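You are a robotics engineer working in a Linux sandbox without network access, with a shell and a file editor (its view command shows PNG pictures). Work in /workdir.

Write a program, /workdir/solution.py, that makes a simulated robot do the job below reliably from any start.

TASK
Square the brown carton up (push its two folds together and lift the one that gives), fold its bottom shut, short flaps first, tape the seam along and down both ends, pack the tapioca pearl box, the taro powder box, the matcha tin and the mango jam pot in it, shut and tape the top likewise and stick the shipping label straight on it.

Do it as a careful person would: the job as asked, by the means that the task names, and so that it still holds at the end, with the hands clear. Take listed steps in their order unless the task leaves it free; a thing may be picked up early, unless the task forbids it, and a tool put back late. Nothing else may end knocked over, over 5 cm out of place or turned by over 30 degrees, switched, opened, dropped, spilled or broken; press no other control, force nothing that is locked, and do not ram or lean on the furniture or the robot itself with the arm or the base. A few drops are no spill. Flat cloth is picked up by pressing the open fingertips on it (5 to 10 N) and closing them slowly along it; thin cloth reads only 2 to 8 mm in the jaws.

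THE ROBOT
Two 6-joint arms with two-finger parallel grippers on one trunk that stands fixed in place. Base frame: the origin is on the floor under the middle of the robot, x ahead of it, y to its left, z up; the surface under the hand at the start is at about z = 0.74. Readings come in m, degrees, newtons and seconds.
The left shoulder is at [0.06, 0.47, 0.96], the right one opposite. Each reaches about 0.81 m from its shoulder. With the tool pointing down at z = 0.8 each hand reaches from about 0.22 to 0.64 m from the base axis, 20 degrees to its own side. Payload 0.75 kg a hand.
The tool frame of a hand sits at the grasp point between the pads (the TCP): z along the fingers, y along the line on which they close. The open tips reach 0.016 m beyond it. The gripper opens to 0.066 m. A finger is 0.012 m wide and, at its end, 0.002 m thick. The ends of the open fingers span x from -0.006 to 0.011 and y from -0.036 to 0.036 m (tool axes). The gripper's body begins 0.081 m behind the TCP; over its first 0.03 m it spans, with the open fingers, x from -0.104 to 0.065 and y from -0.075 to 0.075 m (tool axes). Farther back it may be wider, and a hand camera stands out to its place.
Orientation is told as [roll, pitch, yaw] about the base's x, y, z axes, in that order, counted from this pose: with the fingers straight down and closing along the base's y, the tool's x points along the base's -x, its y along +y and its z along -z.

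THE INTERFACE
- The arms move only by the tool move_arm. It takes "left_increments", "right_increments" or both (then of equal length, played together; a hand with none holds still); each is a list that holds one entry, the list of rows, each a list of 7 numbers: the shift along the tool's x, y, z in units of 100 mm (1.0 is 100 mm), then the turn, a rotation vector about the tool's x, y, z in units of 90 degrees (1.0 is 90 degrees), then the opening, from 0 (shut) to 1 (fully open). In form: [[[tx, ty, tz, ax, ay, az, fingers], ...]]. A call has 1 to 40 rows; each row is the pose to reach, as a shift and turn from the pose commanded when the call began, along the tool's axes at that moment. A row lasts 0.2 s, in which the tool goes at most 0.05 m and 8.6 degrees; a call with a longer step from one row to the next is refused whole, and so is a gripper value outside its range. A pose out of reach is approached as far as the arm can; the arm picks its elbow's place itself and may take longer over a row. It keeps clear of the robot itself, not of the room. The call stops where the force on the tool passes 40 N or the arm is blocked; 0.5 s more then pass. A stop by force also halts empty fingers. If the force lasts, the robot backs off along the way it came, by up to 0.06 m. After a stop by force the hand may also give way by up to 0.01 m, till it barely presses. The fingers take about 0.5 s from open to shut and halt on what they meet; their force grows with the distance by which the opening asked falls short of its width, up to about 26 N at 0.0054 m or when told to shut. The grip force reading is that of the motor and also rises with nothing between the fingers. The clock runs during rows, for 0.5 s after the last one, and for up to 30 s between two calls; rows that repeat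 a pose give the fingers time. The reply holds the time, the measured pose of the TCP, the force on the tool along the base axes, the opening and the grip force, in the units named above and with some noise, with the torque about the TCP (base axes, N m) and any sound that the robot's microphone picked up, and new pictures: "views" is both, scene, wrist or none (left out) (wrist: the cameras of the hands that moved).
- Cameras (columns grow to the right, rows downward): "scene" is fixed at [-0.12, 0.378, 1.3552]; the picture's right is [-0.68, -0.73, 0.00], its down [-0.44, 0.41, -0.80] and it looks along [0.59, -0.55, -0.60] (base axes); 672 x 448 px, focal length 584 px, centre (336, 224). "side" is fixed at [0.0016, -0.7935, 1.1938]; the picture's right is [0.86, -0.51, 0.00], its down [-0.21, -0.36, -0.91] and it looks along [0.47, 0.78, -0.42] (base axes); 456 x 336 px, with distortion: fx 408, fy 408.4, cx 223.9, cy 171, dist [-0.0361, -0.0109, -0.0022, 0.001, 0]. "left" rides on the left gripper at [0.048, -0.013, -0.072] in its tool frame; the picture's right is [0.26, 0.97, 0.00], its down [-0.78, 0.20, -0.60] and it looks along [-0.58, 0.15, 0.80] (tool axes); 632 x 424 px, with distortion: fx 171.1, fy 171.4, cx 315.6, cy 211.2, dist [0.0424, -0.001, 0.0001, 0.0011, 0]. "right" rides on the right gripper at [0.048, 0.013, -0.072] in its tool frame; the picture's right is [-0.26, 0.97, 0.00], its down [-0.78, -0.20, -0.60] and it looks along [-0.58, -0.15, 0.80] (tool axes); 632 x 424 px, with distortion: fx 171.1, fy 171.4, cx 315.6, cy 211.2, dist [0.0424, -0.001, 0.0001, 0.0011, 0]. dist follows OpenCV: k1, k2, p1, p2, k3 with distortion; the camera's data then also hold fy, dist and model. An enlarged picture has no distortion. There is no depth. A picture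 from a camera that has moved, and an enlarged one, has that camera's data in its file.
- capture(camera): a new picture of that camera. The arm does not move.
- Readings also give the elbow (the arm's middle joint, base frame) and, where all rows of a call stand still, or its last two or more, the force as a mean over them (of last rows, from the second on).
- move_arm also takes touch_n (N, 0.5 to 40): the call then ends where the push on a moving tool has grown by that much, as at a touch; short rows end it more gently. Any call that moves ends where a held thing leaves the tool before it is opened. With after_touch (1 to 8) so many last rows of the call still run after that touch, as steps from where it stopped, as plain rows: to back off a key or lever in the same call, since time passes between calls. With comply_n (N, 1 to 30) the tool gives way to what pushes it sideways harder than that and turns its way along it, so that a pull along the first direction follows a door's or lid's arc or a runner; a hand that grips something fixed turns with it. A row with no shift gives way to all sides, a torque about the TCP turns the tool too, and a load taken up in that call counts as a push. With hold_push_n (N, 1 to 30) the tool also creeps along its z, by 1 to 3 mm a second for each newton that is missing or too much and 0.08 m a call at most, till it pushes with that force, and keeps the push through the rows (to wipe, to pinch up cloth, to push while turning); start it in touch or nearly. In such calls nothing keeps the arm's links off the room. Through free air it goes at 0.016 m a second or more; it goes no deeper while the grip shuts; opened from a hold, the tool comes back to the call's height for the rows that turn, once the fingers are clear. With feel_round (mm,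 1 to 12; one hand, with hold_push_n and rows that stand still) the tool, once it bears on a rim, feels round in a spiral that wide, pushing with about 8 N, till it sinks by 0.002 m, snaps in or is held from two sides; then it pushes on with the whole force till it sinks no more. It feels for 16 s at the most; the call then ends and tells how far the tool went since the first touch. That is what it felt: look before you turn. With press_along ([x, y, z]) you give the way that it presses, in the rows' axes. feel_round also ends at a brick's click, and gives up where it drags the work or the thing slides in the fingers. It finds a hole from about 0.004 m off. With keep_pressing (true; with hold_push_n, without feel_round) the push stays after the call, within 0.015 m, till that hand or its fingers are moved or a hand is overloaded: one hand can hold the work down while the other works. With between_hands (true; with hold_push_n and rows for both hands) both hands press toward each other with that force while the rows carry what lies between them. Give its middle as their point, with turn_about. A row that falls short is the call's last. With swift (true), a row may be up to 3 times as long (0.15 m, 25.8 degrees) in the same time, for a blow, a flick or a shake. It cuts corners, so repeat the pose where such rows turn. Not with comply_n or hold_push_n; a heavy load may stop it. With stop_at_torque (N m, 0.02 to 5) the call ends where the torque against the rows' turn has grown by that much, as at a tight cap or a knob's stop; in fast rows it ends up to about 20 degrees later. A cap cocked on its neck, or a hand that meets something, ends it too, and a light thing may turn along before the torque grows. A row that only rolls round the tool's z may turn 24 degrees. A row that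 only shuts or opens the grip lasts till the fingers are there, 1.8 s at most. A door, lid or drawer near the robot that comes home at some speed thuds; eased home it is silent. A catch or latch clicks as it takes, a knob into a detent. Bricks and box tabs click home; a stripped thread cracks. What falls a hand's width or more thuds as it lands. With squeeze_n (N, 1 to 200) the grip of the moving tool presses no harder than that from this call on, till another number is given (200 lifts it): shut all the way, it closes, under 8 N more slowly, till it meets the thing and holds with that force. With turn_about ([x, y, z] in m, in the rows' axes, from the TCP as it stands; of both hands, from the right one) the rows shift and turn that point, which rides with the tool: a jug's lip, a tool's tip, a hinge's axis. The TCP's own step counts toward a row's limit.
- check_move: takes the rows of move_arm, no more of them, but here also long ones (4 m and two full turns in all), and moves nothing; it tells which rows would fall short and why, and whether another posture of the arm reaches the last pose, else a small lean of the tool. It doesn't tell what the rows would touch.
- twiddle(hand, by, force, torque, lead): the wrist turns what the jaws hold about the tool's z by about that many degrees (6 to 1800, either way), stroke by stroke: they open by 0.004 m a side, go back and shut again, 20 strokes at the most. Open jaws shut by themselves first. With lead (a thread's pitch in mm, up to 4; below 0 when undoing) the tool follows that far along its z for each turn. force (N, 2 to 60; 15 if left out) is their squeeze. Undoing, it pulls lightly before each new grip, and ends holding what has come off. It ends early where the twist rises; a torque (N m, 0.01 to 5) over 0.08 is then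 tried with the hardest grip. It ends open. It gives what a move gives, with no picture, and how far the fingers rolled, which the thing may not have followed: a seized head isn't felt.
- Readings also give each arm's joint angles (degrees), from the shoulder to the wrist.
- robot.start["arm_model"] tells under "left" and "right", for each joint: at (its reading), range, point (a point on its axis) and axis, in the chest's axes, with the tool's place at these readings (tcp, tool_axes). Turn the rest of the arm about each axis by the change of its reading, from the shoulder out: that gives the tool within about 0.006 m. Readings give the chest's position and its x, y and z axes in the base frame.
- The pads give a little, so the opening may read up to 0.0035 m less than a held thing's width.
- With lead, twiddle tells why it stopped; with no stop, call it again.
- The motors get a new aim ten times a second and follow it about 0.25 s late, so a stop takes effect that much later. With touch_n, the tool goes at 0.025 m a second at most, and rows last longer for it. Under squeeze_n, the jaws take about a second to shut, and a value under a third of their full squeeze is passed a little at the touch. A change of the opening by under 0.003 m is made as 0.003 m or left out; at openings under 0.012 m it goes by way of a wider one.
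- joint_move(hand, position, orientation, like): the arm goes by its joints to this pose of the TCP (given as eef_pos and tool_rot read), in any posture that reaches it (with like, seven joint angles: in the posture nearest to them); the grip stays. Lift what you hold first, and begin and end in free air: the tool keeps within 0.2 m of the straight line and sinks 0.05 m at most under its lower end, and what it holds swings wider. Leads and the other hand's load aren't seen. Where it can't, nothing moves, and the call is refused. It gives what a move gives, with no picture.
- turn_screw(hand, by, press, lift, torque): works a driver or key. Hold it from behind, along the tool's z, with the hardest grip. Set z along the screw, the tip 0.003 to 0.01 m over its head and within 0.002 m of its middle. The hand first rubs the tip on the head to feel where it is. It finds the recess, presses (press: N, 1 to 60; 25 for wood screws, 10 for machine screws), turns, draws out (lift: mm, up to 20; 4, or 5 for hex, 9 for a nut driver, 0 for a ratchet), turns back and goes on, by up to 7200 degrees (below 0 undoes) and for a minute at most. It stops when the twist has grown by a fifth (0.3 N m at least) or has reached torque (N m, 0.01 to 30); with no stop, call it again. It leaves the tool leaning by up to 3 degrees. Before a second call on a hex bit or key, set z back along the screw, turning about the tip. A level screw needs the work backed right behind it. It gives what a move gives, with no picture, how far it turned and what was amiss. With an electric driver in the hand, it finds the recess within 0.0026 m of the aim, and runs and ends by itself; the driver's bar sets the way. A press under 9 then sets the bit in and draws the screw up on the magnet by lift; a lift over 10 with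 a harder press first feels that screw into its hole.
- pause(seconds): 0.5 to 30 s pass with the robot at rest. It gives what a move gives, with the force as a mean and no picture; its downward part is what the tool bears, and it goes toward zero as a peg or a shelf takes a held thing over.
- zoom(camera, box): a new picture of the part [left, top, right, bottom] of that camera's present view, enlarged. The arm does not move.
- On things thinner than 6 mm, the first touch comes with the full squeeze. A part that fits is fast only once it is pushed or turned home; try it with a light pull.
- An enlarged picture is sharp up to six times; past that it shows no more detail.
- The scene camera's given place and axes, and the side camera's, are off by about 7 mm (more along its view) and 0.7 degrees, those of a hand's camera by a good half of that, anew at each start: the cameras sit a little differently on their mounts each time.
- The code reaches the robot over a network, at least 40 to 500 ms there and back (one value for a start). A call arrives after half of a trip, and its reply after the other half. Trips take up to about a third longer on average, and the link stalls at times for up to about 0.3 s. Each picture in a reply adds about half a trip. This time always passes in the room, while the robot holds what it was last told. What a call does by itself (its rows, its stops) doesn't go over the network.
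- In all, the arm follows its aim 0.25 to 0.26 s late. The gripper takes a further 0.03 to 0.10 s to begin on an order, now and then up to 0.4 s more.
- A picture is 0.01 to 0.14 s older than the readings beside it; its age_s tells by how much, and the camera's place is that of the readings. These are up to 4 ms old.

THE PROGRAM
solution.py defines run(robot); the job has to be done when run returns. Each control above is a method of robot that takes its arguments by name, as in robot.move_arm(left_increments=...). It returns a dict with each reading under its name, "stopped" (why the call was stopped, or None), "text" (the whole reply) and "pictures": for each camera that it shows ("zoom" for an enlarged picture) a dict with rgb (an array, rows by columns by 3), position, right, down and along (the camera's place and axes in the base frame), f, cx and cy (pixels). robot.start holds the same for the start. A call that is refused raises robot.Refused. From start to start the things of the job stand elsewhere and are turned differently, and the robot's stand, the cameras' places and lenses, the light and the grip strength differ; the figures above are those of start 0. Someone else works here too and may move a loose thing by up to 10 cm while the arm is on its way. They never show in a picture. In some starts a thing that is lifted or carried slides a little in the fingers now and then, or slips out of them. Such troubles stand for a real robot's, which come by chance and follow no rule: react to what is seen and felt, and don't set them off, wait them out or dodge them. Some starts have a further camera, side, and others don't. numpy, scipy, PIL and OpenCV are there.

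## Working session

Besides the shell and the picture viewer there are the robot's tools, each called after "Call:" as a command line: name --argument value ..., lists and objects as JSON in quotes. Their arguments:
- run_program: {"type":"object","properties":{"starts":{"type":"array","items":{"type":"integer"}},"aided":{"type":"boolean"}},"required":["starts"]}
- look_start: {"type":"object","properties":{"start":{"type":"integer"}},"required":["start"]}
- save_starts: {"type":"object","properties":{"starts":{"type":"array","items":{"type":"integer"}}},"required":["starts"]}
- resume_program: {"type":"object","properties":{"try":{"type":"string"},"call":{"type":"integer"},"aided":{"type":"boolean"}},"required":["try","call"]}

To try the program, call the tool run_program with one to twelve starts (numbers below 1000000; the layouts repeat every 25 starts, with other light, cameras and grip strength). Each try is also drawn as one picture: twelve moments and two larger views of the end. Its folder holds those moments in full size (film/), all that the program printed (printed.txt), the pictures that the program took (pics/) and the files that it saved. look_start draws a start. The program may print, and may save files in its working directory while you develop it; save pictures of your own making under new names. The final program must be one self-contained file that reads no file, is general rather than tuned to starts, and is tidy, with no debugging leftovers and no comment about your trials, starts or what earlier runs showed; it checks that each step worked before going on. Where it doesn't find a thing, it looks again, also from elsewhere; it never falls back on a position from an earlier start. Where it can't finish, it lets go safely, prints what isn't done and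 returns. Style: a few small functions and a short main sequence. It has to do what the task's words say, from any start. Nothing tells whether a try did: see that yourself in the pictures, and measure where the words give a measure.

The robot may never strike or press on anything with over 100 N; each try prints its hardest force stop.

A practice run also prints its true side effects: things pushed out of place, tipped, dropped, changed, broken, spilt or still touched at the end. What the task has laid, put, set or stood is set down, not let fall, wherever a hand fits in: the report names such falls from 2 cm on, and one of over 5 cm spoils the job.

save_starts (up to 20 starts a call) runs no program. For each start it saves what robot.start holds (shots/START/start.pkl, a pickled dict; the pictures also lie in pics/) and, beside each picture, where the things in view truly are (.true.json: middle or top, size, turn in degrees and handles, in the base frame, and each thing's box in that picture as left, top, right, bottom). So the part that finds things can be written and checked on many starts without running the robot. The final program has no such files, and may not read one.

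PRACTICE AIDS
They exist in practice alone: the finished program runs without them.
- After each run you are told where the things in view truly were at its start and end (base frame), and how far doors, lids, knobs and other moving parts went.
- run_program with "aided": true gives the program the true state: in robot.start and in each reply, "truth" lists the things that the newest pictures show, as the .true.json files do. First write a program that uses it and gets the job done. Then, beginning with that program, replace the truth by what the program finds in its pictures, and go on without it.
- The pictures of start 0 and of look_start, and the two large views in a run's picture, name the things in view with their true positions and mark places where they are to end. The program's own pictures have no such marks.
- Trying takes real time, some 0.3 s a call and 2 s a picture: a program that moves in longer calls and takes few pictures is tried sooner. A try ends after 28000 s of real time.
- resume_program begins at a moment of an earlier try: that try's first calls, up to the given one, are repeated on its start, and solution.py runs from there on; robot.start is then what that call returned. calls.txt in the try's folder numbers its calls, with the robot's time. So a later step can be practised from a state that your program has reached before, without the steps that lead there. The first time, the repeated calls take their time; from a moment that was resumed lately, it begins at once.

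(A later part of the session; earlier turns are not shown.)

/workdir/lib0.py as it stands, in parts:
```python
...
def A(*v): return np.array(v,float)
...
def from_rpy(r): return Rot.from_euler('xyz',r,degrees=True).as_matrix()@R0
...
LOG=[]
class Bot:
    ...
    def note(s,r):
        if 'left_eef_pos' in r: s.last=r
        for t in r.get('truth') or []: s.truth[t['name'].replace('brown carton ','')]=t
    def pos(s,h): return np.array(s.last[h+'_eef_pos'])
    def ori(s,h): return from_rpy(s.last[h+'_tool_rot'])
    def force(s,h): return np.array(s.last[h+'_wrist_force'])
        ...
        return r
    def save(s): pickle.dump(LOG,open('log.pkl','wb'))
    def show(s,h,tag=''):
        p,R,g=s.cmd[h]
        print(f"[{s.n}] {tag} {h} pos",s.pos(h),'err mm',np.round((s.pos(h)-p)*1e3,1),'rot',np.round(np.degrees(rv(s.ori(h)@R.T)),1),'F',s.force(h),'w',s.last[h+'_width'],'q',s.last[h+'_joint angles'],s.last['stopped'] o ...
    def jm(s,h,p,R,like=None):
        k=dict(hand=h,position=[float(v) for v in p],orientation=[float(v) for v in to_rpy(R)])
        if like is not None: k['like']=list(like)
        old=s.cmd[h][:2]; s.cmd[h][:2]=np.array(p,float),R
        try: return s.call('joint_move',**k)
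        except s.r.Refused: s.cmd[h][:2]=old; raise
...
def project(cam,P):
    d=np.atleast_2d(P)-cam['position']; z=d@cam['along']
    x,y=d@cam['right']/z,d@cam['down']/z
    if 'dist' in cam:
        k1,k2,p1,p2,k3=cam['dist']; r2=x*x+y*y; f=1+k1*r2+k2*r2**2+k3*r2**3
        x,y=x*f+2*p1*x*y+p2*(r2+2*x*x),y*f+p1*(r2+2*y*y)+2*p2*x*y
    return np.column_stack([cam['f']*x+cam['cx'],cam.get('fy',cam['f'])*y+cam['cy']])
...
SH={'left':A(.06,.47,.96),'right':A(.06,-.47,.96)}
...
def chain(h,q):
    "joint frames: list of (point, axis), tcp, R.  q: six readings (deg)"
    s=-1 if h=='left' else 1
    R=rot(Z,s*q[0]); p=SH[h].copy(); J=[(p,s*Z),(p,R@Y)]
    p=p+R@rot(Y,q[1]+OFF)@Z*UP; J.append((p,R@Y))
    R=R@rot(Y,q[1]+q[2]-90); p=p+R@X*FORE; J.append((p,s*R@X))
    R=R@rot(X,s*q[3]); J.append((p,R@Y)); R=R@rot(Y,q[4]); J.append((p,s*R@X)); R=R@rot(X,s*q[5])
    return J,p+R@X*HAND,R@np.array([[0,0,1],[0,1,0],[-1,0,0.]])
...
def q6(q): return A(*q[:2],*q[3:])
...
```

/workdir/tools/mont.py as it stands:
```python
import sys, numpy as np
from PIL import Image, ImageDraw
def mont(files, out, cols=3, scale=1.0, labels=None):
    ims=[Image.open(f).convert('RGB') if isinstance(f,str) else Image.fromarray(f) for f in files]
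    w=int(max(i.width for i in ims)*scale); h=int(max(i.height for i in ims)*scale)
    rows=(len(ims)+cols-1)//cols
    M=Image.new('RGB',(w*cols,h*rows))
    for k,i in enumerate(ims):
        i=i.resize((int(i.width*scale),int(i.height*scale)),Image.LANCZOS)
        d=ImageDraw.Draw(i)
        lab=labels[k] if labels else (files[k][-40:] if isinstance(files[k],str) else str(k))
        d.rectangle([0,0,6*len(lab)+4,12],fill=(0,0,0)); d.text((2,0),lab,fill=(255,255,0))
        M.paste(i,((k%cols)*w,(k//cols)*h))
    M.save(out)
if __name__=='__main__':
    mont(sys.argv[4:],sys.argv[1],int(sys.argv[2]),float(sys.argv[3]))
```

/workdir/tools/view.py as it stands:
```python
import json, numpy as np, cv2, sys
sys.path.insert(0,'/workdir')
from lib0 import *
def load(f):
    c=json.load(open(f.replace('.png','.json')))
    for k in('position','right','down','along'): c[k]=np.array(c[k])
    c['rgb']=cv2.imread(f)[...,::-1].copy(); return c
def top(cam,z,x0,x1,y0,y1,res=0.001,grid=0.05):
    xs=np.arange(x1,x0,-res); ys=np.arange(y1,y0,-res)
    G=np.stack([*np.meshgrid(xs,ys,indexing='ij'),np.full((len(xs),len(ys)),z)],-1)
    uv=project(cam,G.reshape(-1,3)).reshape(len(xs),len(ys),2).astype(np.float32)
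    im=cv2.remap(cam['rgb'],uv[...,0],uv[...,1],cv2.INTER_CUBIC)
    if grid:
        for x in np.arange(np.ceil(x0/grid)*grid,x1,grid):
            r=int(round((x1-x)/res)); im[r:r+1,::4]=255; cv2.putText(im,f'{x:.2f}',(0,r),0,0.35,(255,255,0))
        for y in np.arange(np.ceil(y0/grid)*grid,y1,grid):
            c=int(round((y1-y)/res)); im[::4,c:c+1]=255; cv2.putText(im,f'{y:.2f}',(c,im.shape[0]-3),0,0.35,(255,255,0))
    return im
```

Call:
run_program --starts '[9,3]' --aided true

```text
start 9: the program ran to its end; ended at 71 s after 46 calls; force stops 0; side effects: none; picture: runs/006_start9/film.png
truly, at the start (base frame, m): brown carton middle [0.39, -0.105, 0.742], turned -90.0 degrees; tapioca pearl box middle [0.25, 0.088, 0.76], turned -162.0 degrees; brown carton inside top [0.345, -0.105, 0.828], turned -90.0 degrees; taro powder box middle [0.399, 0.269, 0.758], turned 6.0 degrees; matcha tin middle [0.445, 0.09, 0.76], turned -90.0 degrees; mango jam pot middle [0.379, 0.181, 0.76], turned -120.0 degrees; shipping label middle [0.555, 0.14, 0.815], turned -90.0 degrees; brown carton left bottom flap middle [0.3, -0.07, 0.749], turned to 0.0 degrees (shut 90.0, open 0.0); brown carton front bottom flap middle [0.296, -0.105, 0.742], turned to 0.0 degrees (shut 90.0, open 0.0); brown carton left wall middle [0.39, -0.07, 0.749], turned to 2.0 degrees (shut 90.0, open 0.0); label feeder middle [0.581, 0.14, 0.777], turned -90.0 degrees; brown carton back bottom flap middle [0.296, -0.275, 0.752], turned to 0.0 degrees (shut 90.0, open 0.0); brown carton left top flap middle [0.48, -0.07, 0.749], turned to 0.0 degrees (shut 90.0, open 0.0); brown carton back wall middle [0.39, -0.275, 0.752], turned to 178.0 degrees (shut 90.0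, open 0.0); brown carton front top flap middle [0.484, -0.105, 0.742], turned to 0.0 degrees (shut 90.0, open 0.0); brown carton right bottom flap middle [0.3, -0.31, 0.745], turned to -0.0 degrees (shut 90.0, open 0.0)
truly, at the end (base frame, m): brown carton middle [0.39, -0.105, 0.742], turned -90.0 degrees; tapioca pearl box middle [0.25, 0.088, 0.76], turned -162.0 degrees; brown carton inside top [0.345, -0.105, 0.828], turned -90.0 degrees; taro powder box middle [0.399, 0.269, 0.758], turned 6.0 degrees; matcha tin middle [0.445, 0.09, 0.76], turned -90.0 degrees; mango jam pot middle [0.379, 0.181, 0.76], turned -120.0 degrees; shipping label middle [0.555, 0.14, 0.815], turned -90.0 degrees; red tape gun middle [0.414, -0.516, 0.769], turned 10.0 degrees; brown carton right bottom flap middle [0.3, -0.31, 0.745], turned to -0.0 degrees (shut 90.0, open 0.0); brown carton right wall middle [0.39, -0.31, 0.745], turned to 2.0 degrees (shut 90.0, open 0.0); brown carton back bottom flap middle [0.296, -0.275, 0.752], turned to 0.0 degrees (shut 90.0, open 0.0); brown carton back wall middle [0.39, -0.275, 0.752], turned to 178.0 degrees (shut 90.0, open 0.0); brown carton right top flap middle [0.48, -0.31, 0.745], turned to -0.0 degrees (shut 90.0, open 0.0); brown carton back top flap middle [0.484, -0.275, 0.752], turned to 0.0 degrees (shut 90.0, open 0.0)
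truly, parts that move: brown carton left bottom flap turns from 90 (shut) to 0 (open) degrees: 0 at the start, 0 to 0 on the way, 0 at the end; brown carton front bottom flap turns from 90 (shut) to 0 (open) degrees: 0 at the start, 0 to 0 on the way, 0 at the end; brown carton left wall turns from 90 (shut) to 0 (open) degrees: 2 at the start, 2 to 2 on the way, 2 at the end; brown carton back bottom flap turns from 90 (shut) to 0 (open) degrees: 0 at the start, 0 to 0 on the way, 0 at the end; brown carton left top flap turns from 90 (shut) to 0 (open) degrees: 0 at the start, 0 to 0 on the way, 0 at the end; brown carton back wall turns from 90 (shut) to 0 (open) degrees: 178 at the start, 178 to 178 on the way, 178 at the end; brown carton front top flap turns from 90 (shut) to 0 (open) degrees: 0 at the start, 0 to 0 on the way, 0 at the end; brown carton right bottom flap turns from 90 (shut) to 0 (open) degrees: -0 at the start, -0 to -0 on the way, -0 at the end
169] err mm [-0.8  0.5 -3.1] rot [-0.4  0.2  0.3] F [1.4 0.9 2.1] w 0.066 q [15.7, 15.1, 0.0, 121.0, 77.3, 58.5, 51.9] 
[15]  right pos [ 0.3902 -0.2064  0.9395] err mm [  0.2  -1.4 -10.5] rot [-0.9  1.2  0.1] F [ 3.6  0.7 -2.4] w 0.066 q [16.7, 13.1, 0.0, 137.0, 117.4, 62.7, 27.5] 
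[17]  right pos [ 0.4362 -0.1083  0.9416] err mm [-3.8 -3.3 -8.4] rot [-0.6  1.3  0. ] F [-3.4 -2.7  0. ] w 0.066 q [37.9, 14.4, 0.0, 105.7, 41.6, 24.1, 35.1] 
[19]  right pos [ 0.4388 -0.2048  0.9378] err mm [ -1.2   0.2 -12.2] rot [-0.7  1.3  0.1] F [ 3.5  1.2 -1.6] w 0.066 q [24.9, 7.0, 0.0, 117.2, 55.1, 29.7, -167.9] 
[21]  right pos [ 0.3396 -0.2563  0.892 ] err mm [-0.4 -1.3 -8. ] rot [-0.6  1.   0.1] F [ 4.3  2.  -2.2] w 0.066 q [38.5, 0.1, 0.0, 125.3, -3.1, 40.9, 10.5] 
[23]  right pos [ 0.488  -0.2561  0.9429] err mm [-2.  -1.1 -7.1] rot [-0.6  0.7  0.2] F [-7.9 -3.9 -1.1] w 0.066 q [22.8, 46.4, 0.0, 43.7, 9.9, 113.8, 24.7] 
[25]  right pos [ 0.391  -0.205   0.9857] err mm [  1.    0.  -14.3] rot [-1.3  1.5  0.5] F [6.3 4.3 1.5] w 0.066 q [32.7, 29.8, 0.0, 65.3, 13.5, 108.0, 34.1] 
[28]  left pos [ 0.3359 -0.0019  0.9409] err mm [-4.1  3.1 -9.1] rot [1.4 0.8 0.2] F [-3.2  5.4 -0.8] w 0.066 q [59.7, 39.1, 0.0, 53.7, 0.0, 83.8, -0.2] 
[30]  left pos [0.3876 0.016  0.9413] err mm [-2.4  1.  -8.7] rot [0.9 0.8 0.1] F [-5.2  6.9 -1.5] w 0.066 q [54.2, 49.0, 0.0, 35.5, 0.0, 96.7, -95.8] 
[32]  left pos [ 0.3903 -0.0025  0.9276] err mm [  0.3   2.5 -22.4] rot [ 1.9  1.2 -0. ] F [ 4.6 -5.8  0.1] w 0.066 q [54.2, 31.7, 0.0, 72.2, 2.8, 53.5, 173.0] 
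[34]  left pos [ 0.3894 -0.0531  0.9269] err mm [ -0.6   1.9 -23.1] rot [2.3 1.4 0.2] F [ 4.1 -5.2 -0.6] w 0.066 q [57.2, 31.0, 0.0, 80.9, 4.1, 25.8, 174.4] 
[36]  left pos [ 0.3901 -0.1029  0.9132] err mm [ 0.1  2.1 -6.8] rot [ 1.   0.6 -0.1] F [ 0.1 -0.8  1.8] w 0.066 q [60.0, 37.1, 0.0, 82.2, 4.8, 1.8, 175.1] 
[38]  left pos [ 0.388  -0.1049  0.9419] err mm [-2.   0.1 -8.1] rot [ 1.   0.4 -0.3] F [ 1.  -0.8  1.6] w 0.066 q [56.2, 37.7, 0.0, 89.3, 150.4, 28.9, 23.7] 
[40]  left pos [ 0.3896 -0.1008  0.9386] err mm [ -0.4   4.2 -11.4] rot [1.1 1.  0.2] F [-3.   5.4  0. ] w 0.066 q [60.0, 38.0, 0.0, 66.7, 0.1, 31.8, -89.7] 
[42]  left pos [ 0.3902 -0.1013  0.939 ] err mm [  0.2   3.7 -11. ] rot [1.4 0.8 0.2] F [-2.9  5.  -0.3] w 0.066 q [60.0, 38.2, 0.0, 66.3, -0.3, 32.1, 90.4] 
[44]  left pos [ 0.3101 -0.0531  0.8972] err mm [  0.1   1.9 -22.8] rot [1.7 1.  0.6] F [ 3.2 -7.1 -1.1] w 0.066 q [65.0, 37.1, 0.0, 67.6, -2.0, 57.5, 6.4]

start 3: the program ran to its end; ended at 55 s after 44 calls; force stops 0; side effects: none; picture: runs/006_start3/film.png
truly, at the start (base frame, m): brown carton middle [0.44, -0.105, 0.742], turned -90.0 degrees; tapioca pearl box middle [0.311, 0.12, 0.76], turned -105.0 degrees; brown carton inside top [0.395, -0.105, 0.828], turned -90.0 degrees; taro powder box middle [0.411, 0.244, 0.758], turned 79.0 degrees; matcha tin middle [0.443, 0.141, 0.76], turned 53.0 degrees; mango jam pot middle [0.523, 0.271, 0.76], turned 62.0 degrees; shipping label middle [0.605, 0.14, 0.815], turned -90.0 degrees; label feeder middle [0.631, 0.14, 0.777], turned -90.0 degrees; brown carton left bottom flap middle [0.35, -0.07, 0.749], turned to 0.0 degrees (shut 90.0, open 0.0); brown carton front bottom flap middle [0.346, -0.105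, 0.742], turned to 0.0 degrees (shut 90.0, open 0.0); brown carton left wall middle [0.44, -0.07, 0.749], turned to 2.0 degrees (shut 90.0, open 0.0); brown carton back bottom flap middle [0.346, -0.275, 0.752], turned to 0.0 degrees (shut 90.0, open 0.0); brown carton right bottom flap middle [0.35, -0.31, 0.745], turned to -0.0 degrees (shut 90.0, open 0.0); brown carton back wall middle [0.44, -0.275, 0.752], turned to 178.0 degrees (shut 90.0, open 0.0); brown carton left top flap middle [0.53, -0.07, 0.749], turned to 0.0 degrees (shut 90.0, open 0.0); brown carton front top flap middle [0.534, -0.105, 0.742], turned to 0.0 degrees (shut 90.0, open 0.0)
truly, at the end (base frame, m): brown carton middle [0.44, -0.105, 0.742], turned -90.0 degrees; tapioca pearl box middle [0.311, 0.12, 0.76], turned -105.0 degrees; brown carton inside top [0.395, -0.105, 0.828], turned -90.0 degrees; taro powder box middle [0.411, 0.244, 0.758], turned 79.0 degrees; matcha tin middle [0.443, 0.141, 0.76], turned 53.0 degrees; mango jam pot middle [0.523, 0.271, 0.76], turned 62.0 degrees; shipping label middle [0.605, 0.14, 0.815], turned -90.0 degrees; red tape gun middle [0.464, -0.516, 0.769], turned 10.0 degrees; brown carton right bottom flap middle [0.35, -0.31, 0.745], turned to -0.0 degrees (shut 90.0, open 0.0); brown carton back bottom flap middle [0.346, -0.275, 0.752], turned to 0.0 degrees (shut 90.0, open 0.0); brown carton right wall middle [0.44, -0.31, 0.745], turned to 2.0 degrees (shut 90.0, open 0.0); brown carton back wall middle [0.44, -0.275, 0.752], turned to 178.0 degrees (shut 90.0, open 0.0); brown carton right top flap middle [0.53, -0.31, 0.745], turned to -0.0 degrees (shut 90.0, open 0.0); brown carton back top flap middle [0.534, -0.275, 0.752],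 turned to 0.0 degrees (shut 90.0, open 0.0)
truly, parts that move: brown carton left bottom flap turns from 90 (shut) to 0 (open) degrees: 0 at the start, 0 to 0 on the way, 0 at the end; brown carton front bottom flap turns from 90 (shut) to 0 (open) degrees: 0 at the start, 0 to 0 on the way, 0 at the end; brown carton left wall turns from 90 (shut) to 0 (open) degrees: 2 at the start, 2 to 2 on the way, 2 at the end; brown carton back bottom flap turns from 90 (shut) to 0 (open) degrees: 0 at the start, 0 to 0 on the way, 0 at the end; brown carton right bottom flap turns from 90 (shut) to 0 (open) degrees: -0 at the start, -0 to -0 on the way, -0 at the end; brown carton back wall turns from 90 (shut) to 0 (open) degrees: 178 at the start, 178 to 178 on the way, 178 at the end; brown carton left top flap turns from 90 (shut) to 0 (open) degrees: 0 at the start, 0 to 0 on the way, 0 at the end; brown carton front top flap turns from 90 (shut) to 0 (open) degrees: 0 at the start, 0 to 0 on the way, 0 at the end
 0.9059] err mm [ -2.   -1.  -14.1] rot [-0.8  1.5  0.4] F [ 4.9  2.2 -1.5] w 0.0661 q [23.5, 19.1, 0.0, 99.5, 33.8, 55.5, 95.3] 
[13]  right pos [ 0.4395 -0.2052  0.9165] err mm [-0.5 -0.2 -3.5] rot [-0.6  0.3  0.1] F [-0.1  0.6  1.4] w 0.0661 q [13.7, 21.8, 0.0, 109.7, 73.5, 60.9, 56.8] 
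[15]  right pos [ 0.4408 -0.2063  0.9374] err mm [  0.8  -1.3 -12.6] rot [-0.9  1.4  0.1] F [ 3.4  1.3 -3.3] w 0.0661 q [14.1, 19.1, 0.0, 126.3, 112.5, 61.9, 33.3] 
[17]  right pos [ 0.4861 -0.1089  0.9397] err mm [ -3.9  -3.9 -10.3] rot [-0.5  1.5 -0.2] F [-4.5 -2.4  0.6] w 0.0661 q [33.8, 21.1, 0.0, 95.5, 40.5, 29.1, 34.4] 
[19]  right pos [ 0.4891 -0.2041  0.9358] err mm [ -0.9   0.9 -14.2] rot [-0.7  1.7 -0.3] F [ 4.2  1.9 -0.5] w 0.0661 q [21.9, 14.6, 0.0, 106.5, 51.6, 33.5, -165.3] 
[21]  right pos [ 0.39   -0.2561  0.891 ] err mm [ 0.  -1.1 -9. ] rot [-0.7  0.9 -0. ] F [ 4.2  2.4 -1.7] w 0.0661 q [33.5, 6.9, 0.0, 116.6, -1.5, 42.7, 4.4] 
refused (0.1, -0.15, 0.95) it found no way there; nothing moved
[23]  right pos [ 0.4383 -0.2052  0.9929] err mm [-1.7 -0.2 -7.1] rot [-0.5  0.5  0.2] F [-7.6 -3.9 -2.4] w 0.0661 q [29.9, 39.3, 0.0, 47.1, 13.3, 115.8, 33.2] 
[26]  left pos [ 0.3877 -0.0034  0.9406] err mm [-2.3  1.6 -9.4] rot [0.9 0.6 0.2] F [-4.5  8.5 -2.5] w 0.0661 q [55.1, 48.1, 0.0, 37.3, 0.5, 90.7, -4.7] 
refused (0, 0.12, 0.95) it found no way there; nothing moved
[28]  left pos [ 0.4374 -0.0049  0.9255] err mm [ -2.6   0.1 -24.5] rot [ 2.1  1.4 -0.5] F [ 5.7 -7.6 -0.1] w 0.0661 q [50.2, 38.9, 0.0, 59.8, 4.7, 59.1, 168.1] 
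[30]  left pos [ 0.4393 -0.0526  0.9227] err mm [ -0.7   2.4 -27.3] rot [2.5 1.5 0. ] F [ 5.6 -6.  -0.8] w 0.0661 q [52.5, 36.8, 0.0, 71.4, 10.1, 30.3, 165.7] 
[32]  left pos [ 0.4393 -0.1039  0.9135] err mm [-0.7  1.1 -6.5] rot [ 0.5  0.5 -0.2] F [-0.6  0.5  0.6] w 0.0661 q [55.3, 42.0, 0.0, 73.1, 38.2, 7.1, 139.6] 
[34]  left pos [ 0.4383 -0.1058  0.9431] err mm [-1.7 -0.8 -6.9] rot [ 0.8  0.5 -0.4] F [ 0.6 -1.3  1.3] w 0.0661 q [51.4, 42.6, 0.0, 79.6, 136.2, 27.7, 36.8] 
[36]  left pos [ 0.44   -0.1007  0.9366] err mm [  0.    4.3 -13.4] rot [1.  1.2 0.5] F [-4.4  5.  -1. ] w 0.0661 q [55.4, 44.6, 0.0, 55.1, 5.1, 37.1, -96.8] 
[38]  left pos [ 0.4398 -0.1017  0.9376] err mm [ -0.2   3.3 -12.4] rot [1.3 0.6 0.2] F [-3.7  5.5  0.6] w 0.0661 q [55.6, 44.6, 0.0, 54.8, 4.8, 37.1, 83.0] 
[40]  left pos [ 0.3596 -0.0529  0.8953] err mm [ -0.4   2.1 -24.7] rot [2.1 1.4 0.3] F [ 3.9 -7.  -1.2] w 0.0661 q [60.2, 42.8, 0.0, 57.5, 0.0, 62.2, 0.5]
```

```bash
cd /workdir; python3 - <<'EOF'
s=open('lib0.py').read()
s=s.replace("LOG=[]\n","LOG=[]\n_out=[]\ndef print(*a): _out.append(' '.join(str(v) for v in a))\n")
s=s.replace("def save(s): pickle.dump(LOG,open('log.pkl','wb'))","def save(s): pickle.dump(LOG,open('log.pkl','wb')); open('out.txt','w').write('\\n'.join(_out)+'\\n')")
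s+="\n__all__=[k for k in dir() if k!='print' and not k.startswith('_')]\n"
open('lib0.py','w').write(s)
EOF
cat > tools/calib1.py <<'EOF'
import sys,glob,pickle; sys.path.insert(0,'/workdir/tools')
from view import *
from mont import mont
from scipy.optimize import least_squares
from scipy.ndimage import map_coordinates, gaussian_filter
def moved(cam,x):
    c=dict(cam); R=Rot.from_rotvec(x[3:6]).as_matrix()
    c['position']=cam['position']+x[:3]
    for k in('right','down','along'): c[k]=R@cam[k]
    return c
def edges(c):
    # base frame for yaw -90; (p0,p1,outward)
    E=[]
    for s in(1,-1):
        E+=[((s*.1365,-.056,.752),(s*.1365,-.285,.752),(s,0,0)),((s*.1365,.114,.742),(s*.1365,-.04,.742),(s,0,0))]
    E+=[((-.045,.121,.745),(.045,.121,.745),(0,1,0)),((-.045,-.291,.75),(.045,-.291,.75),(0,-1,0))]
    for s in(1,-1): E+=[((s*.055,.118,.745),(s*.13,.118,.745),(0,1,0)),((s*.055,-.288,.752),(s*.13,-.288,.752),(0,-1,0))]
    P=[];N=[]
    for a,b,n in E:
        a,b=A(*a),A(*b); k=int(np.linalg.norm(b-a)/.004)
        P+=[a+(b-a)*t+A(c[0],c[1],0) for t in np.linspace(0,1,k)]; N+=[n]*k
    return np.array(P),np.array(N,float)
def fit(cam,c):
    rgb=gaussian_filter(cam['rgb'].astype(float),(.6,.6,0)); S=rgb.sum(2)+20
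    ch=(rgb[...,0]-rgb[...,1])/S
    P,N=edges(c); T=np.cross(N,Z); x=np.zeros(6); H,W=ch.shape
    for rad in(25,12,6,3,3):
        cm=moved(cam,x); uv=project(cm,P); t=project(cm,P+T*1e-3)-uv; n=np.c_[t[:,1],-t[:,0]]; n/=np.linalg.norm(n,axis=1)[:,None]
        n*=np.sign(((project(cm,P+N*1e-3)-uv)*n).sum(1))[:,None]
        o=np.arange(-rad-3,rad+3.01,.25); Q=uv[:,None]+n[:,None]*o[None,:,None]
        s=map_coordinates(ch,[Q[...,1],Q[...,0]],order=1); br=map_coordinates(S,[Q[...,1],Q[...,0]],order=1)
        g=s[:,:-8]-s[:,8:]; g[(br[:,8:]<170)|(br[:,:-8]<170)]=0; k=g[:,8:-8].argmax(1)+8; i=np.arange(len(P))
        ok=(g[i,k]>.04)&(uv[:,0]>5)&(uv[:,0]<W-5)&(uv[:,1]>5)&(uv[:,1]<H-5)&((P-cm['position'])@cm['along']>.05)
        tgt=Q[i,k+4]
        f=lambda x:np.r_[((project(moved(cam,x),P[ok])-tgt[ok])*n[ok]).sum(1),x[:3]/.03,x[3:]/.1]
        r=least_squares(f,x,loss='cauchy',f_scale=rad/5); x=r.x
    sd=np.sqrt(np.diag(np.linalg.inv(r.jac.T@r.jac)))
    im=cam['rgb'].copy()
    for p,o_ in zip(project(moved(cam,x),P),ok):
        if abs(p).max()<2000: cv2.circle(im,(int(p[0]),int(p[1])),1,(0,255,0) if o_ else (255,0,0),-1)
    return x,sd,np.median(abs(r.fun[:-6])),im
if __name__=='__main__':
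  out={}
  for d,c in(('006_start9',(.39,-.105)),('006_start3',(.44,-.105))):
    L=[e for e in pickle.load(open(f'runs/{d}/log.pkl','rb'))]
    caps=[(L[i-1],e) for i,e in enumerate(L) if e['name']=='capture']
    fs=[f for f in sorted(glob.glob(f'runs/{d}/pics/*.png')) if '000_' not in f]; ims=[]; out[d]=[]
    for f,(pe,e) in zip(fs,caps):
        h=e['args']['camera']; cam=load(f); x,sd,res,im=fit(cam,c); ims.append(im)
        r=pe['reply']; p=np.array(r[h+'_eef_pos']); R=from_rpy(r[h+'_tool_rot'])
        dp=x[:3]+Rot.from_rotvec(x[3:]).apply(p-cam['position'])-(p-cam['position'])
        print(h[0],np.round(q6(r[h+'_joint angles'])).astype(int),'dTCP',np.round(dp*1e3).astype(int),'drot',np.round(np.degrees(x[3:]),1),'tool',np.round(np.degrees(R.T@x[3:]),1),'sd %.1f %.1f res %.2f'%(sd[:3].max()*1e3,np.degrees(sd[3:].max()),res))
        out[d].append(dict(h=h,q=q6(r[h+'_joint angles']),x=x,sd=sd,res=res,cam=cam['position'],p=p,R=R,cmd=pe['cmd'][h]))
    mont(ims,f'tmp/{d}.png',5,.6)
  pickle.dump(out,open('tmp/calib.pkl','wb'))
EOF
python3 tools/calib1.py
```

```text
r [ 44  10 101   0  71  43] dTCP [1 4 4] drot [ 0.8  1.4 -0.1] tool [-0.8  1.4  0.1] sd 2.8 0.4 res 0.25
r [33 29 74 13 99 32] dTCP [4 2 3] drot [ 1.8  1.1 -0.1] tool [-1.6  1.1 -0.7] sd 1.6 0.3 res 0.24
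r [41 29 78  0 75 -4] dTCP [-3  3  4] drot [ 1.1  0.6 -0.4] tool [-1.2 -0.4  0.3] sd 1.2 0.2 res 0.25
r [ 39  19  94   0  69 -51] dTCP [-3  4  4] drot [ 1.3  0.7 -0.4] tool [-0.7 -1.4  0.3] sd 3.2 0.4 res 0.03
r [39 18 95  0 69 83] dTCP [-2 -1  3] drot [ 1.3  0.7 -0.2] tool [-0.4  1.4  0.2] sd 2.1 0.4 res 0.25
r [ 27  12 111  35  51  96] dTCP [ 2 -3  5] drot [ 1.1  0.2 -0.7] tool [-0.1  1.1  0.7] sd 1.5 0.2 res 0.26
r [ 16  15 121  77  58  52] dTCP [ 4 -8  2] drot [ 0.8 -0.5 -1.5] tool [-1.6  0.8  0.3] sd 5.0 0.9 res 0.24
r [ 17  13 137 117  63  28] dTCP [  2 -12  -2] drot [ 0.4 -0.5 -2.2] tool [-2.2  0.6  0.2] sd 5.8 0.7 res 0.04
r [ 38  14 106  42  24  35] dTCP [ 0 -3 -2] drot [ 0.9 -0.7 -1.3] tool [-1.2 -1.   0.9] sd 23.1 2.9 res 0.01
r [  25    7  117   55   30 -168] dTCP [-1 -7  3] drot [ 1.2  0.  -0.9] tool [1.1 0.2 1.1] sd 3.0 0.4 res 0.03
r [ 38   0 125  -3  41  10] dTCP [-2  2  5] drot [ 0.7  0.8 -0.7] tool [-0.8  0.3  0.9] sd 1.6 0.2 res 0.27
r [ 23  46  44  10 114  25] dTCP [ 2 -1  3] drot [2.2 0.5 0.2] tool [-1.9  0.5 -1.2] sd 1.6 0.3 res 0.25
r [ 33  30  65  14 108  34] dTCP [4 1 3] drot [2. 1. 0.] tool [-1.8  1.  -1. ] sd 2.5 0.4 res 0.25
l [60 39 54  0 84  0] dTCP [-5  3 -6] drot [ 1.3 -3.2  2. ] tool [-3.5 -0.4 -1.8] sd 5.9 1.1 res 0.25
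l [ 54  49  36   0  97 -96] dTCP [ 2  1 -1] drot [ 2.1 -3.1  2.4] tool [ 0.2  3.7 -2.5] sd 2.7 0.4 res 0.24
l [ 54  32  72   3  54 173] dTCP [ 5 -4 -1] drot [ 1.  -0.6  1. ] tool [ 1.3 -0.6 -0.6] sd 3.4 0.6 res 0.24
l [ 57  31  81   4  26 174] dTCP [-1 -6  0] drot [ 0.4 -0.1  0. ] tool [ 0.3 -0.3  0.2] sd 1.9 0.3 res 0.25
l [ 60  37  82   5   2 175] dTCP [-7 -7  0] drot [-0.   0.2 -0.9] tool [-0.8 -0.   0.3] sd 1.9 0.3 res 0.25
l [ 56  38  89 150  29  24] dTCP [-14  -8  -1] drot [-0.   0.6 -2.3] tool [-2.4 -0.2 -0.1] sd 8.6 1.6 res 0.25
l [ 60  38  67   0  32 -90] dTCP [ 0 -2 -3] drot [ 0.6 -0.5  0.5] tool [0.2 0.9 0.1] sd 4.0 0.6 res 0.25
l [60 38 66  0 32 90] dTCP [-10  -2  -4] drot [-0.  -1.3  0.1] tool [ 0.7 -0.8  0.7] sd 4.5 0.8 res 0.25
l [65 37 68 -2 58  6] dTCP [-3  3 -6] drot [ 0.6 -2.   1.3] tool [-2.4 -0.5 -0.6] sd 2.7 0.5 res 0.25
r [39 17 91  0 74 39] dTCP [ 2  6 -2] drot [ 0.6 -0.5  4.4] tool [-0.5 -0.6 -4.4] sd 2.3 0.3 res 0.25
r [ 30  40  56  12 107  31] dTCP [ 3  1 -5] drot [ 2.9 -0.5  3.7] tool [-1.  -0.6 -4.5] sd 1.7 0.3 res 0.25
r [38 37 64  0 81 -7] dTCP [-2  4 -2] drot [ 1.2 -1.3  4.1] tool [ 0.2 -1.7 -4.1] sd 1.2 0.2 res 0.24
r [ 35  26  83   0  73 -55] dTCP [ 0  5 -3] drot [ 1.6 -0.7  4.3] tool [ 0.8 -1.5 -4.3] sd 2.3 0.3 res 0.21
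r [35 26 83  0 73 79] dTCP [-3 -1 -3] drot [ 1.  -1.3  4.3] tool [-1.5 -0.4 -4.3] sd 1.7 0.3 res 0.25
r [ 24  19 100  34  56  95] dTCP [-2 -2 -2] drot [ 0.1 -3.2  2.9] tool [-1.4  0.  -4.1] sd 1.4 0.2 res 0.27
r [ 14  22 110  74  61  57] dTCP [-2 -3 -6] drot [-0.9 -4.4  0.7] tool [-1.6 -0.9 -4.1] sd 1.7 0.3 res 0.24
r [ 14  19 126 112  62  33] dTCP [ -5  -9 -11] drot [-1.7 -3.4 -0.7] tool [-1.4 -0.4 -3.6] sd 10.2 1.1 res 0.20
r [34 21 96 40 29 34] dTCP [  0 -10   2] drot [-0.1 -3.1  2.3] tool [-1.4 -0.4 -3.6] sd 28.0 3.7 res 0.06
r [  22   15  106   52   34 -165] dTCP [-1  1  0] drot [-1.5 -3.3  2.1] tool [ 0.3  1.2 -4. ] sd 2.4 0.3 res 0.22
r [ 34   7 117  -2  43   4] dTCP [1 3 0] drot [-0.1 -1.7  4. ] tool [-0.1 -1.4 -4. ] sd 1.2 0.2 res 0.27
r [ 30  39  47  13 116  33] dTCP [ 4  0 -5] drot [ 3.2 -0.4  3.6] tool [-1.3 -0.4 -4.7] sd 2.6 0.4 res 0.25
l [55 48 37  0 91 -5] dTCP [  3  -1 -14] drot [ 2.9 -2.9 -0. ] tool [-4.   1.1  0.3] sd 3.2 0.6 res 0.25
l [ 50  39  60   5  59 168] dTCP [-10   3 -14] drot [ 2.7 -3.6 -1.2] tool [ 3.7 -0.6  2.8] sd 10.5 1.9 res 0.22
l [ 52  37  71  10  30 166] dTCP [ -2  -1 -17] drot [ 2.5 -0.9 -1.7] tool [ 0.4 -1.7  2.6] sd 1.3 0.2 res 0.06
l [ 55  42  73  38   7 140] dTCP [ -7  -7 -17] drot [ 2.  -1.2 -2.4] tool [-1.  -1.1  3. ] sd 1.5 0.3 res 0.25
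l [ 51  43  80 136  28  37] dTCP [-12 -15 -14] drot [ 1.  -1.9 -3.1] tool [-2.6 -0.3  2.7] sd 4.0 0.5 res 0.24
l [ 55  45  55   5  37 -97] dTCP [ -4 -10 -11] drot [ 2.6 -1.8 -0.7] tool [1.4 1.6 2.5] sd 2.9 0.4 res 0.24
l [56 45 55  5 37 83] dTCP [  5   0 -12] drot [ 2.8 -1.2 -1.1] tool [-1.9 -1.   2.5] sd 4.8 0.9 res 0.23
l [60 43 58  0 62  0] dTCP [  6  -3 -13] drot [ 2.7 -2.7 -0.8] tool [-3.2  1.   1.8] sd 2.0 0.4 res 0.24
```

View /workdir/tmp/006_start9.png

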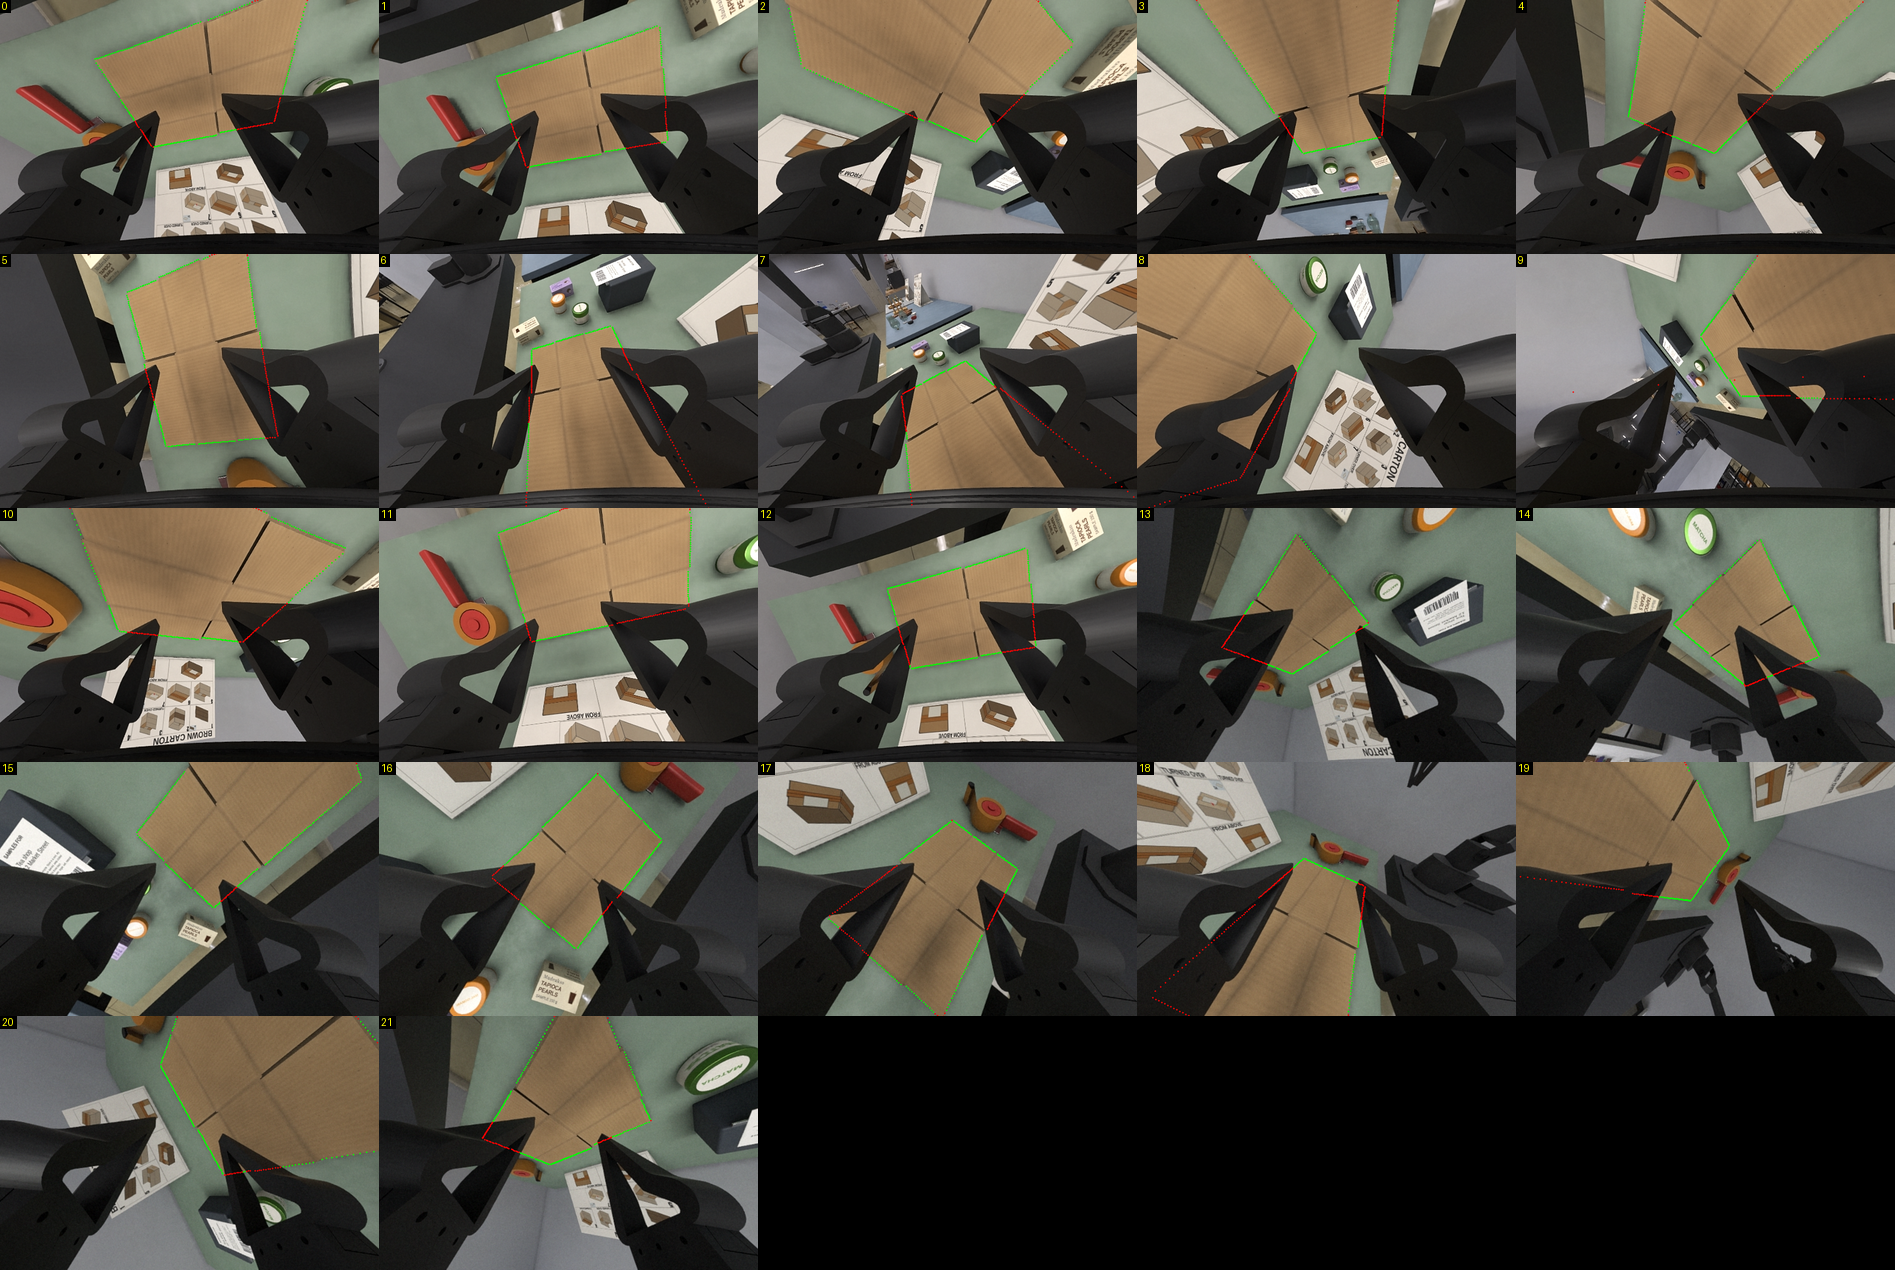

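```bash
cd /workdir; python3 - <<'EOF'
s=open('tools/calib1.py').read()
s=s.replace("tgt=Q[i,k+4]","w=np.clip(g-g[i,k][:,None]*.5,0,None)*(abs(np.arange(g.shape[1])[None]-k[:,None])<8)+1e-12; tgt=uv+n*((w*o[None,4:-4]).sum(1)/w.sum(1))[:,None]")
s=s.replace("return x,sd,np.median(abs(r.fun[:-6])),im","fit.m=(P[ok],tgt[ok],n[ok],{k:v for k,v in cam.items() if k!='rgb'})\n    return x,sd,np.median(abs(r.fun[:-6])),im")
s=s.replace("dict(h=h,","dict(m=fit.m,h=h,")
open('tools/calib1.py','w').write(s)
EOF
python3 tools/calib1.py | awk '{printf "%s ", $NF}'; echo
cat > tools/calib2.py <<'EOF'
import sys,glob,pickle; sys.path.insert(0,'/workdir/tools')
from view import *
from scipy.optimize import least_squares
D=pickle.load(open('tmp/calib.pkl','rb'))
def grav(h,q):
    J,p,R=chain(h,q); e=J[2][0]; w=J[3][0]
    M=[(0.8,SH[h]*.3+e*.7,1),(0.32,e*.65+w*.35,2),(0.41,e*.17+w*.83,3),(.12,w+R[:,2]*.04,4),(.75,w+R[:,2]*.11-R[:,0]*.02,5)]
    return np.array([sum(np.cross(c-J[j][0],-9.8*m*Z)@J[j][1] for m,c,k in M if k>=j) for j in range(6)])
def camera(o,x,mode):
    h,q=o['h'],o['q']; tau=o['tau']
    dq=x[:6].copy()
    if 'f' in mode: dq[1]+=x[12]*tau[1]; dq[2]+=x[13]*tau[2]; dq[3]+=x[14]*tau[3]; dq[4]+=x[15]*tau[4]
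    if 'b' in mode: dq[3]+=x[16]*np.tanh(tau[3]/.1); dq[4]+=x[17]*np.tanh(tau[4]/.1); dq[5]+=x[18]*np.tanh(tau[5]/.03)
    _,p0,Ra=chain(h,q); _,p1,Rb=chain(h,q+dq)
    cam=dict(o['m'][3]); M=Rb@Rot.from_rotvec(np.radians(x[9:12])).as_matrix()@Ra.T
    cam['position']=p1+Rb@(Ra.T@(cam['position']-p0)+x[6:9]*1e-3)
    if 's' in mode: cam['position']=cam['position']+x[19:22]*1e-3
    for k in('right','down','along'): cam[k]=M@cam[k]
    return cam
for d in D:
  for h in('right','left'):
    O=[o for o in D[d] if o['h']==h]
    for o in O: o['tau']=grav(h,o['q'])
    for mode in('','f','fb','fbs'):
        def f(x):
            return np.concatenate([((project(camera(o,x,mode),o['m'][0][::3])-o['m'][1][::3])*o['m'][2][::3]).sum(1) for o in O]+[x/np.r_[[3]*6,[3]*3,[.4]*3,[1]*7,[5]*3]])
        r=least_squares(f,np.zeros(22),loss='cauchy',f_scale=1,diff_step=None,x_scale=1)
        print(d,h,mode,'med %.2f'%np.median(abs(r.fun)),np.round(r.x,1))
EOF
python3 tools/calib2.py
```

```text
0.15 0.10 0.12 0.06 0.12 0.16 0.07 0.06 0.06 0.05 0.22 0.15 0.09 0.23 0.13 0.13 0.14 0.20 0.17 0.14 0.17 0.20 0.20 0.14 0.13 0.09 0.15 0.27 0.10 0.08 0.09 0.11 0.19 0.12 0.17 0.13 0.11 0.16 0.14 0.09 0.13 0.21 
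006_start9 right  med 0.26 [-0.5  0.2  0.2  1.7 -0.3 -0.8 -0.6  1.6 -6.2  0.2 -0.1 -0.   0.   0.   0.   0.   0.   0.   0.   0.   0.   0. ]
006_start9 right f med 0.18 [-0.5 -0.5  0.6  1.8 -0.3 -0.9 -1.5  1.1 -4.7  0.2 -0.  -0.   0.1 -0.1  0.5  0.3  0.   0.   0.   0.   0.   0. ]
006_start9 right fb med 0.18 [-0.5 -0.5  0.6  1.8 -0.3 -0.9 -1.4  1.1 -4.5  0.1 -0.  -0.   0.  -0.1  0.4  0.5  0.  -0.  -0.   0.   0.   0. ]
006_start9 right fbs med 0.16 [-0.5  0.8 -0.2  1.7 -0.2 -0.9 -1.3  0.6 -6.   0.1 -0.  -0.  -0.  -0.   0.1  0.  -0.   0.   0.  -3.1 -1.7 -0.1]
006_start9 left  med 0.24 [ 0.9  0.6 -0.5 -3.   0.2  3.   3.5 -0.4 -1.1 -0.1  0.2 -0.   0.   0.   0.   0.   0.   0.   0.   0.   0.   0. ]
006_start9 left f med 0.25 [ 0.9  0.7 -0.7 -3.   0.2  3.   3.3 -0.4 -0.8 -0.   0.2 -0.  -0.   0.  -0.1  0.   0.   0.   0.   0.   0.   0. ]
006_start9 left fb med 0.24 [ 0.9  0.7 -0.7 -3.   0.2  3.   3.5 -0.4 -1.  -0.   0.2 -0.  -0.   0.   0.2 -0.  -0.   0.  -0.1  0.   0.   0. ]
006_start9 left fbs med 0.26 [ 1.1 -0.8  0.8 -2.9  0.2  3.1  3.6 -0.3 -1.   0.   0.2 -0.   0.  -0.1 -0.   0.1  0.  -0.  -0.2  3.2 -1.4 -5.7]
006_start3 right  med 0.34 [-0.  -0.   0.7  0.7 -1.5 -4.3 -0.8 -1.3 -0.2  0.1 -0.4 -0.1  0.   0.   0.   0.   0.   0.   0.   0.   0.   0. ]
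006_start3 right f med 0.25 [ 0.  -1.2  1.1  0.7 -1.6 -4.4 -1.7 -1.6  1.5  0.  -0.3 -0.   0.1 -0.   0.7  0.3  0.   0.   0.   0.   0.   0. ]
006_start3 right fb med 0.24 [ 0.  -1.3  1.1  0.7 -1.6 -4.4 -2.  -1.6  1.8  0.1 -0.3 -0.   0.1 -0.   0.7  0.3  0.  -0.   0.2  0.   0.   0. ]
006_start3 right fbs med 0.21 [-0.1  1.4 -0.6  0.6 -1.5 -4.5 -1.4 -2.  -0.7  0.  -0.3 -0.  -0.1 -0.  -0.1 -0.3 -0.   0.1  0.1 -6.8 -2.   1.3]
006_start3 left  med 0.31 [ 0.6  0.9 -0.6 -3.1  0.9  0.2 -6.4  1.9  5.8 -0.1  0.2 -0.   0.   0.   0.   0.   0.   0.   0.   0.   0.   0. ]
006_start3 left f med 0.24 [ 0.6  3.4 -2.3 -3.1  1.   0.1 -6.4  2.   2.7 -0.1  0.4 -0.  -0.2  0.3 -1.  -0.4  0.   0.   0.   0.   0.   0. ]
006_start3 left fb med 0.25 [ 0.6  2.4 -0.3 -3.   1.   0.1 -6.6  2.   4.4 -0.1  0.4 -0.  -0.1 -0.1 -1.1  0.3  0.1 -0.4 -0.   0.   0.   0. ]
006_start3 left fbs med 0.25 [ 0.7  2.1 -0.  -3.   1.   0.2 -6.5  1.7  4.8 -0.1  0.4 -0.  -0.2 -0.  -1.3  0.2  0.1 -0.3 -0.1  2.4 -1.6  0.2]
```

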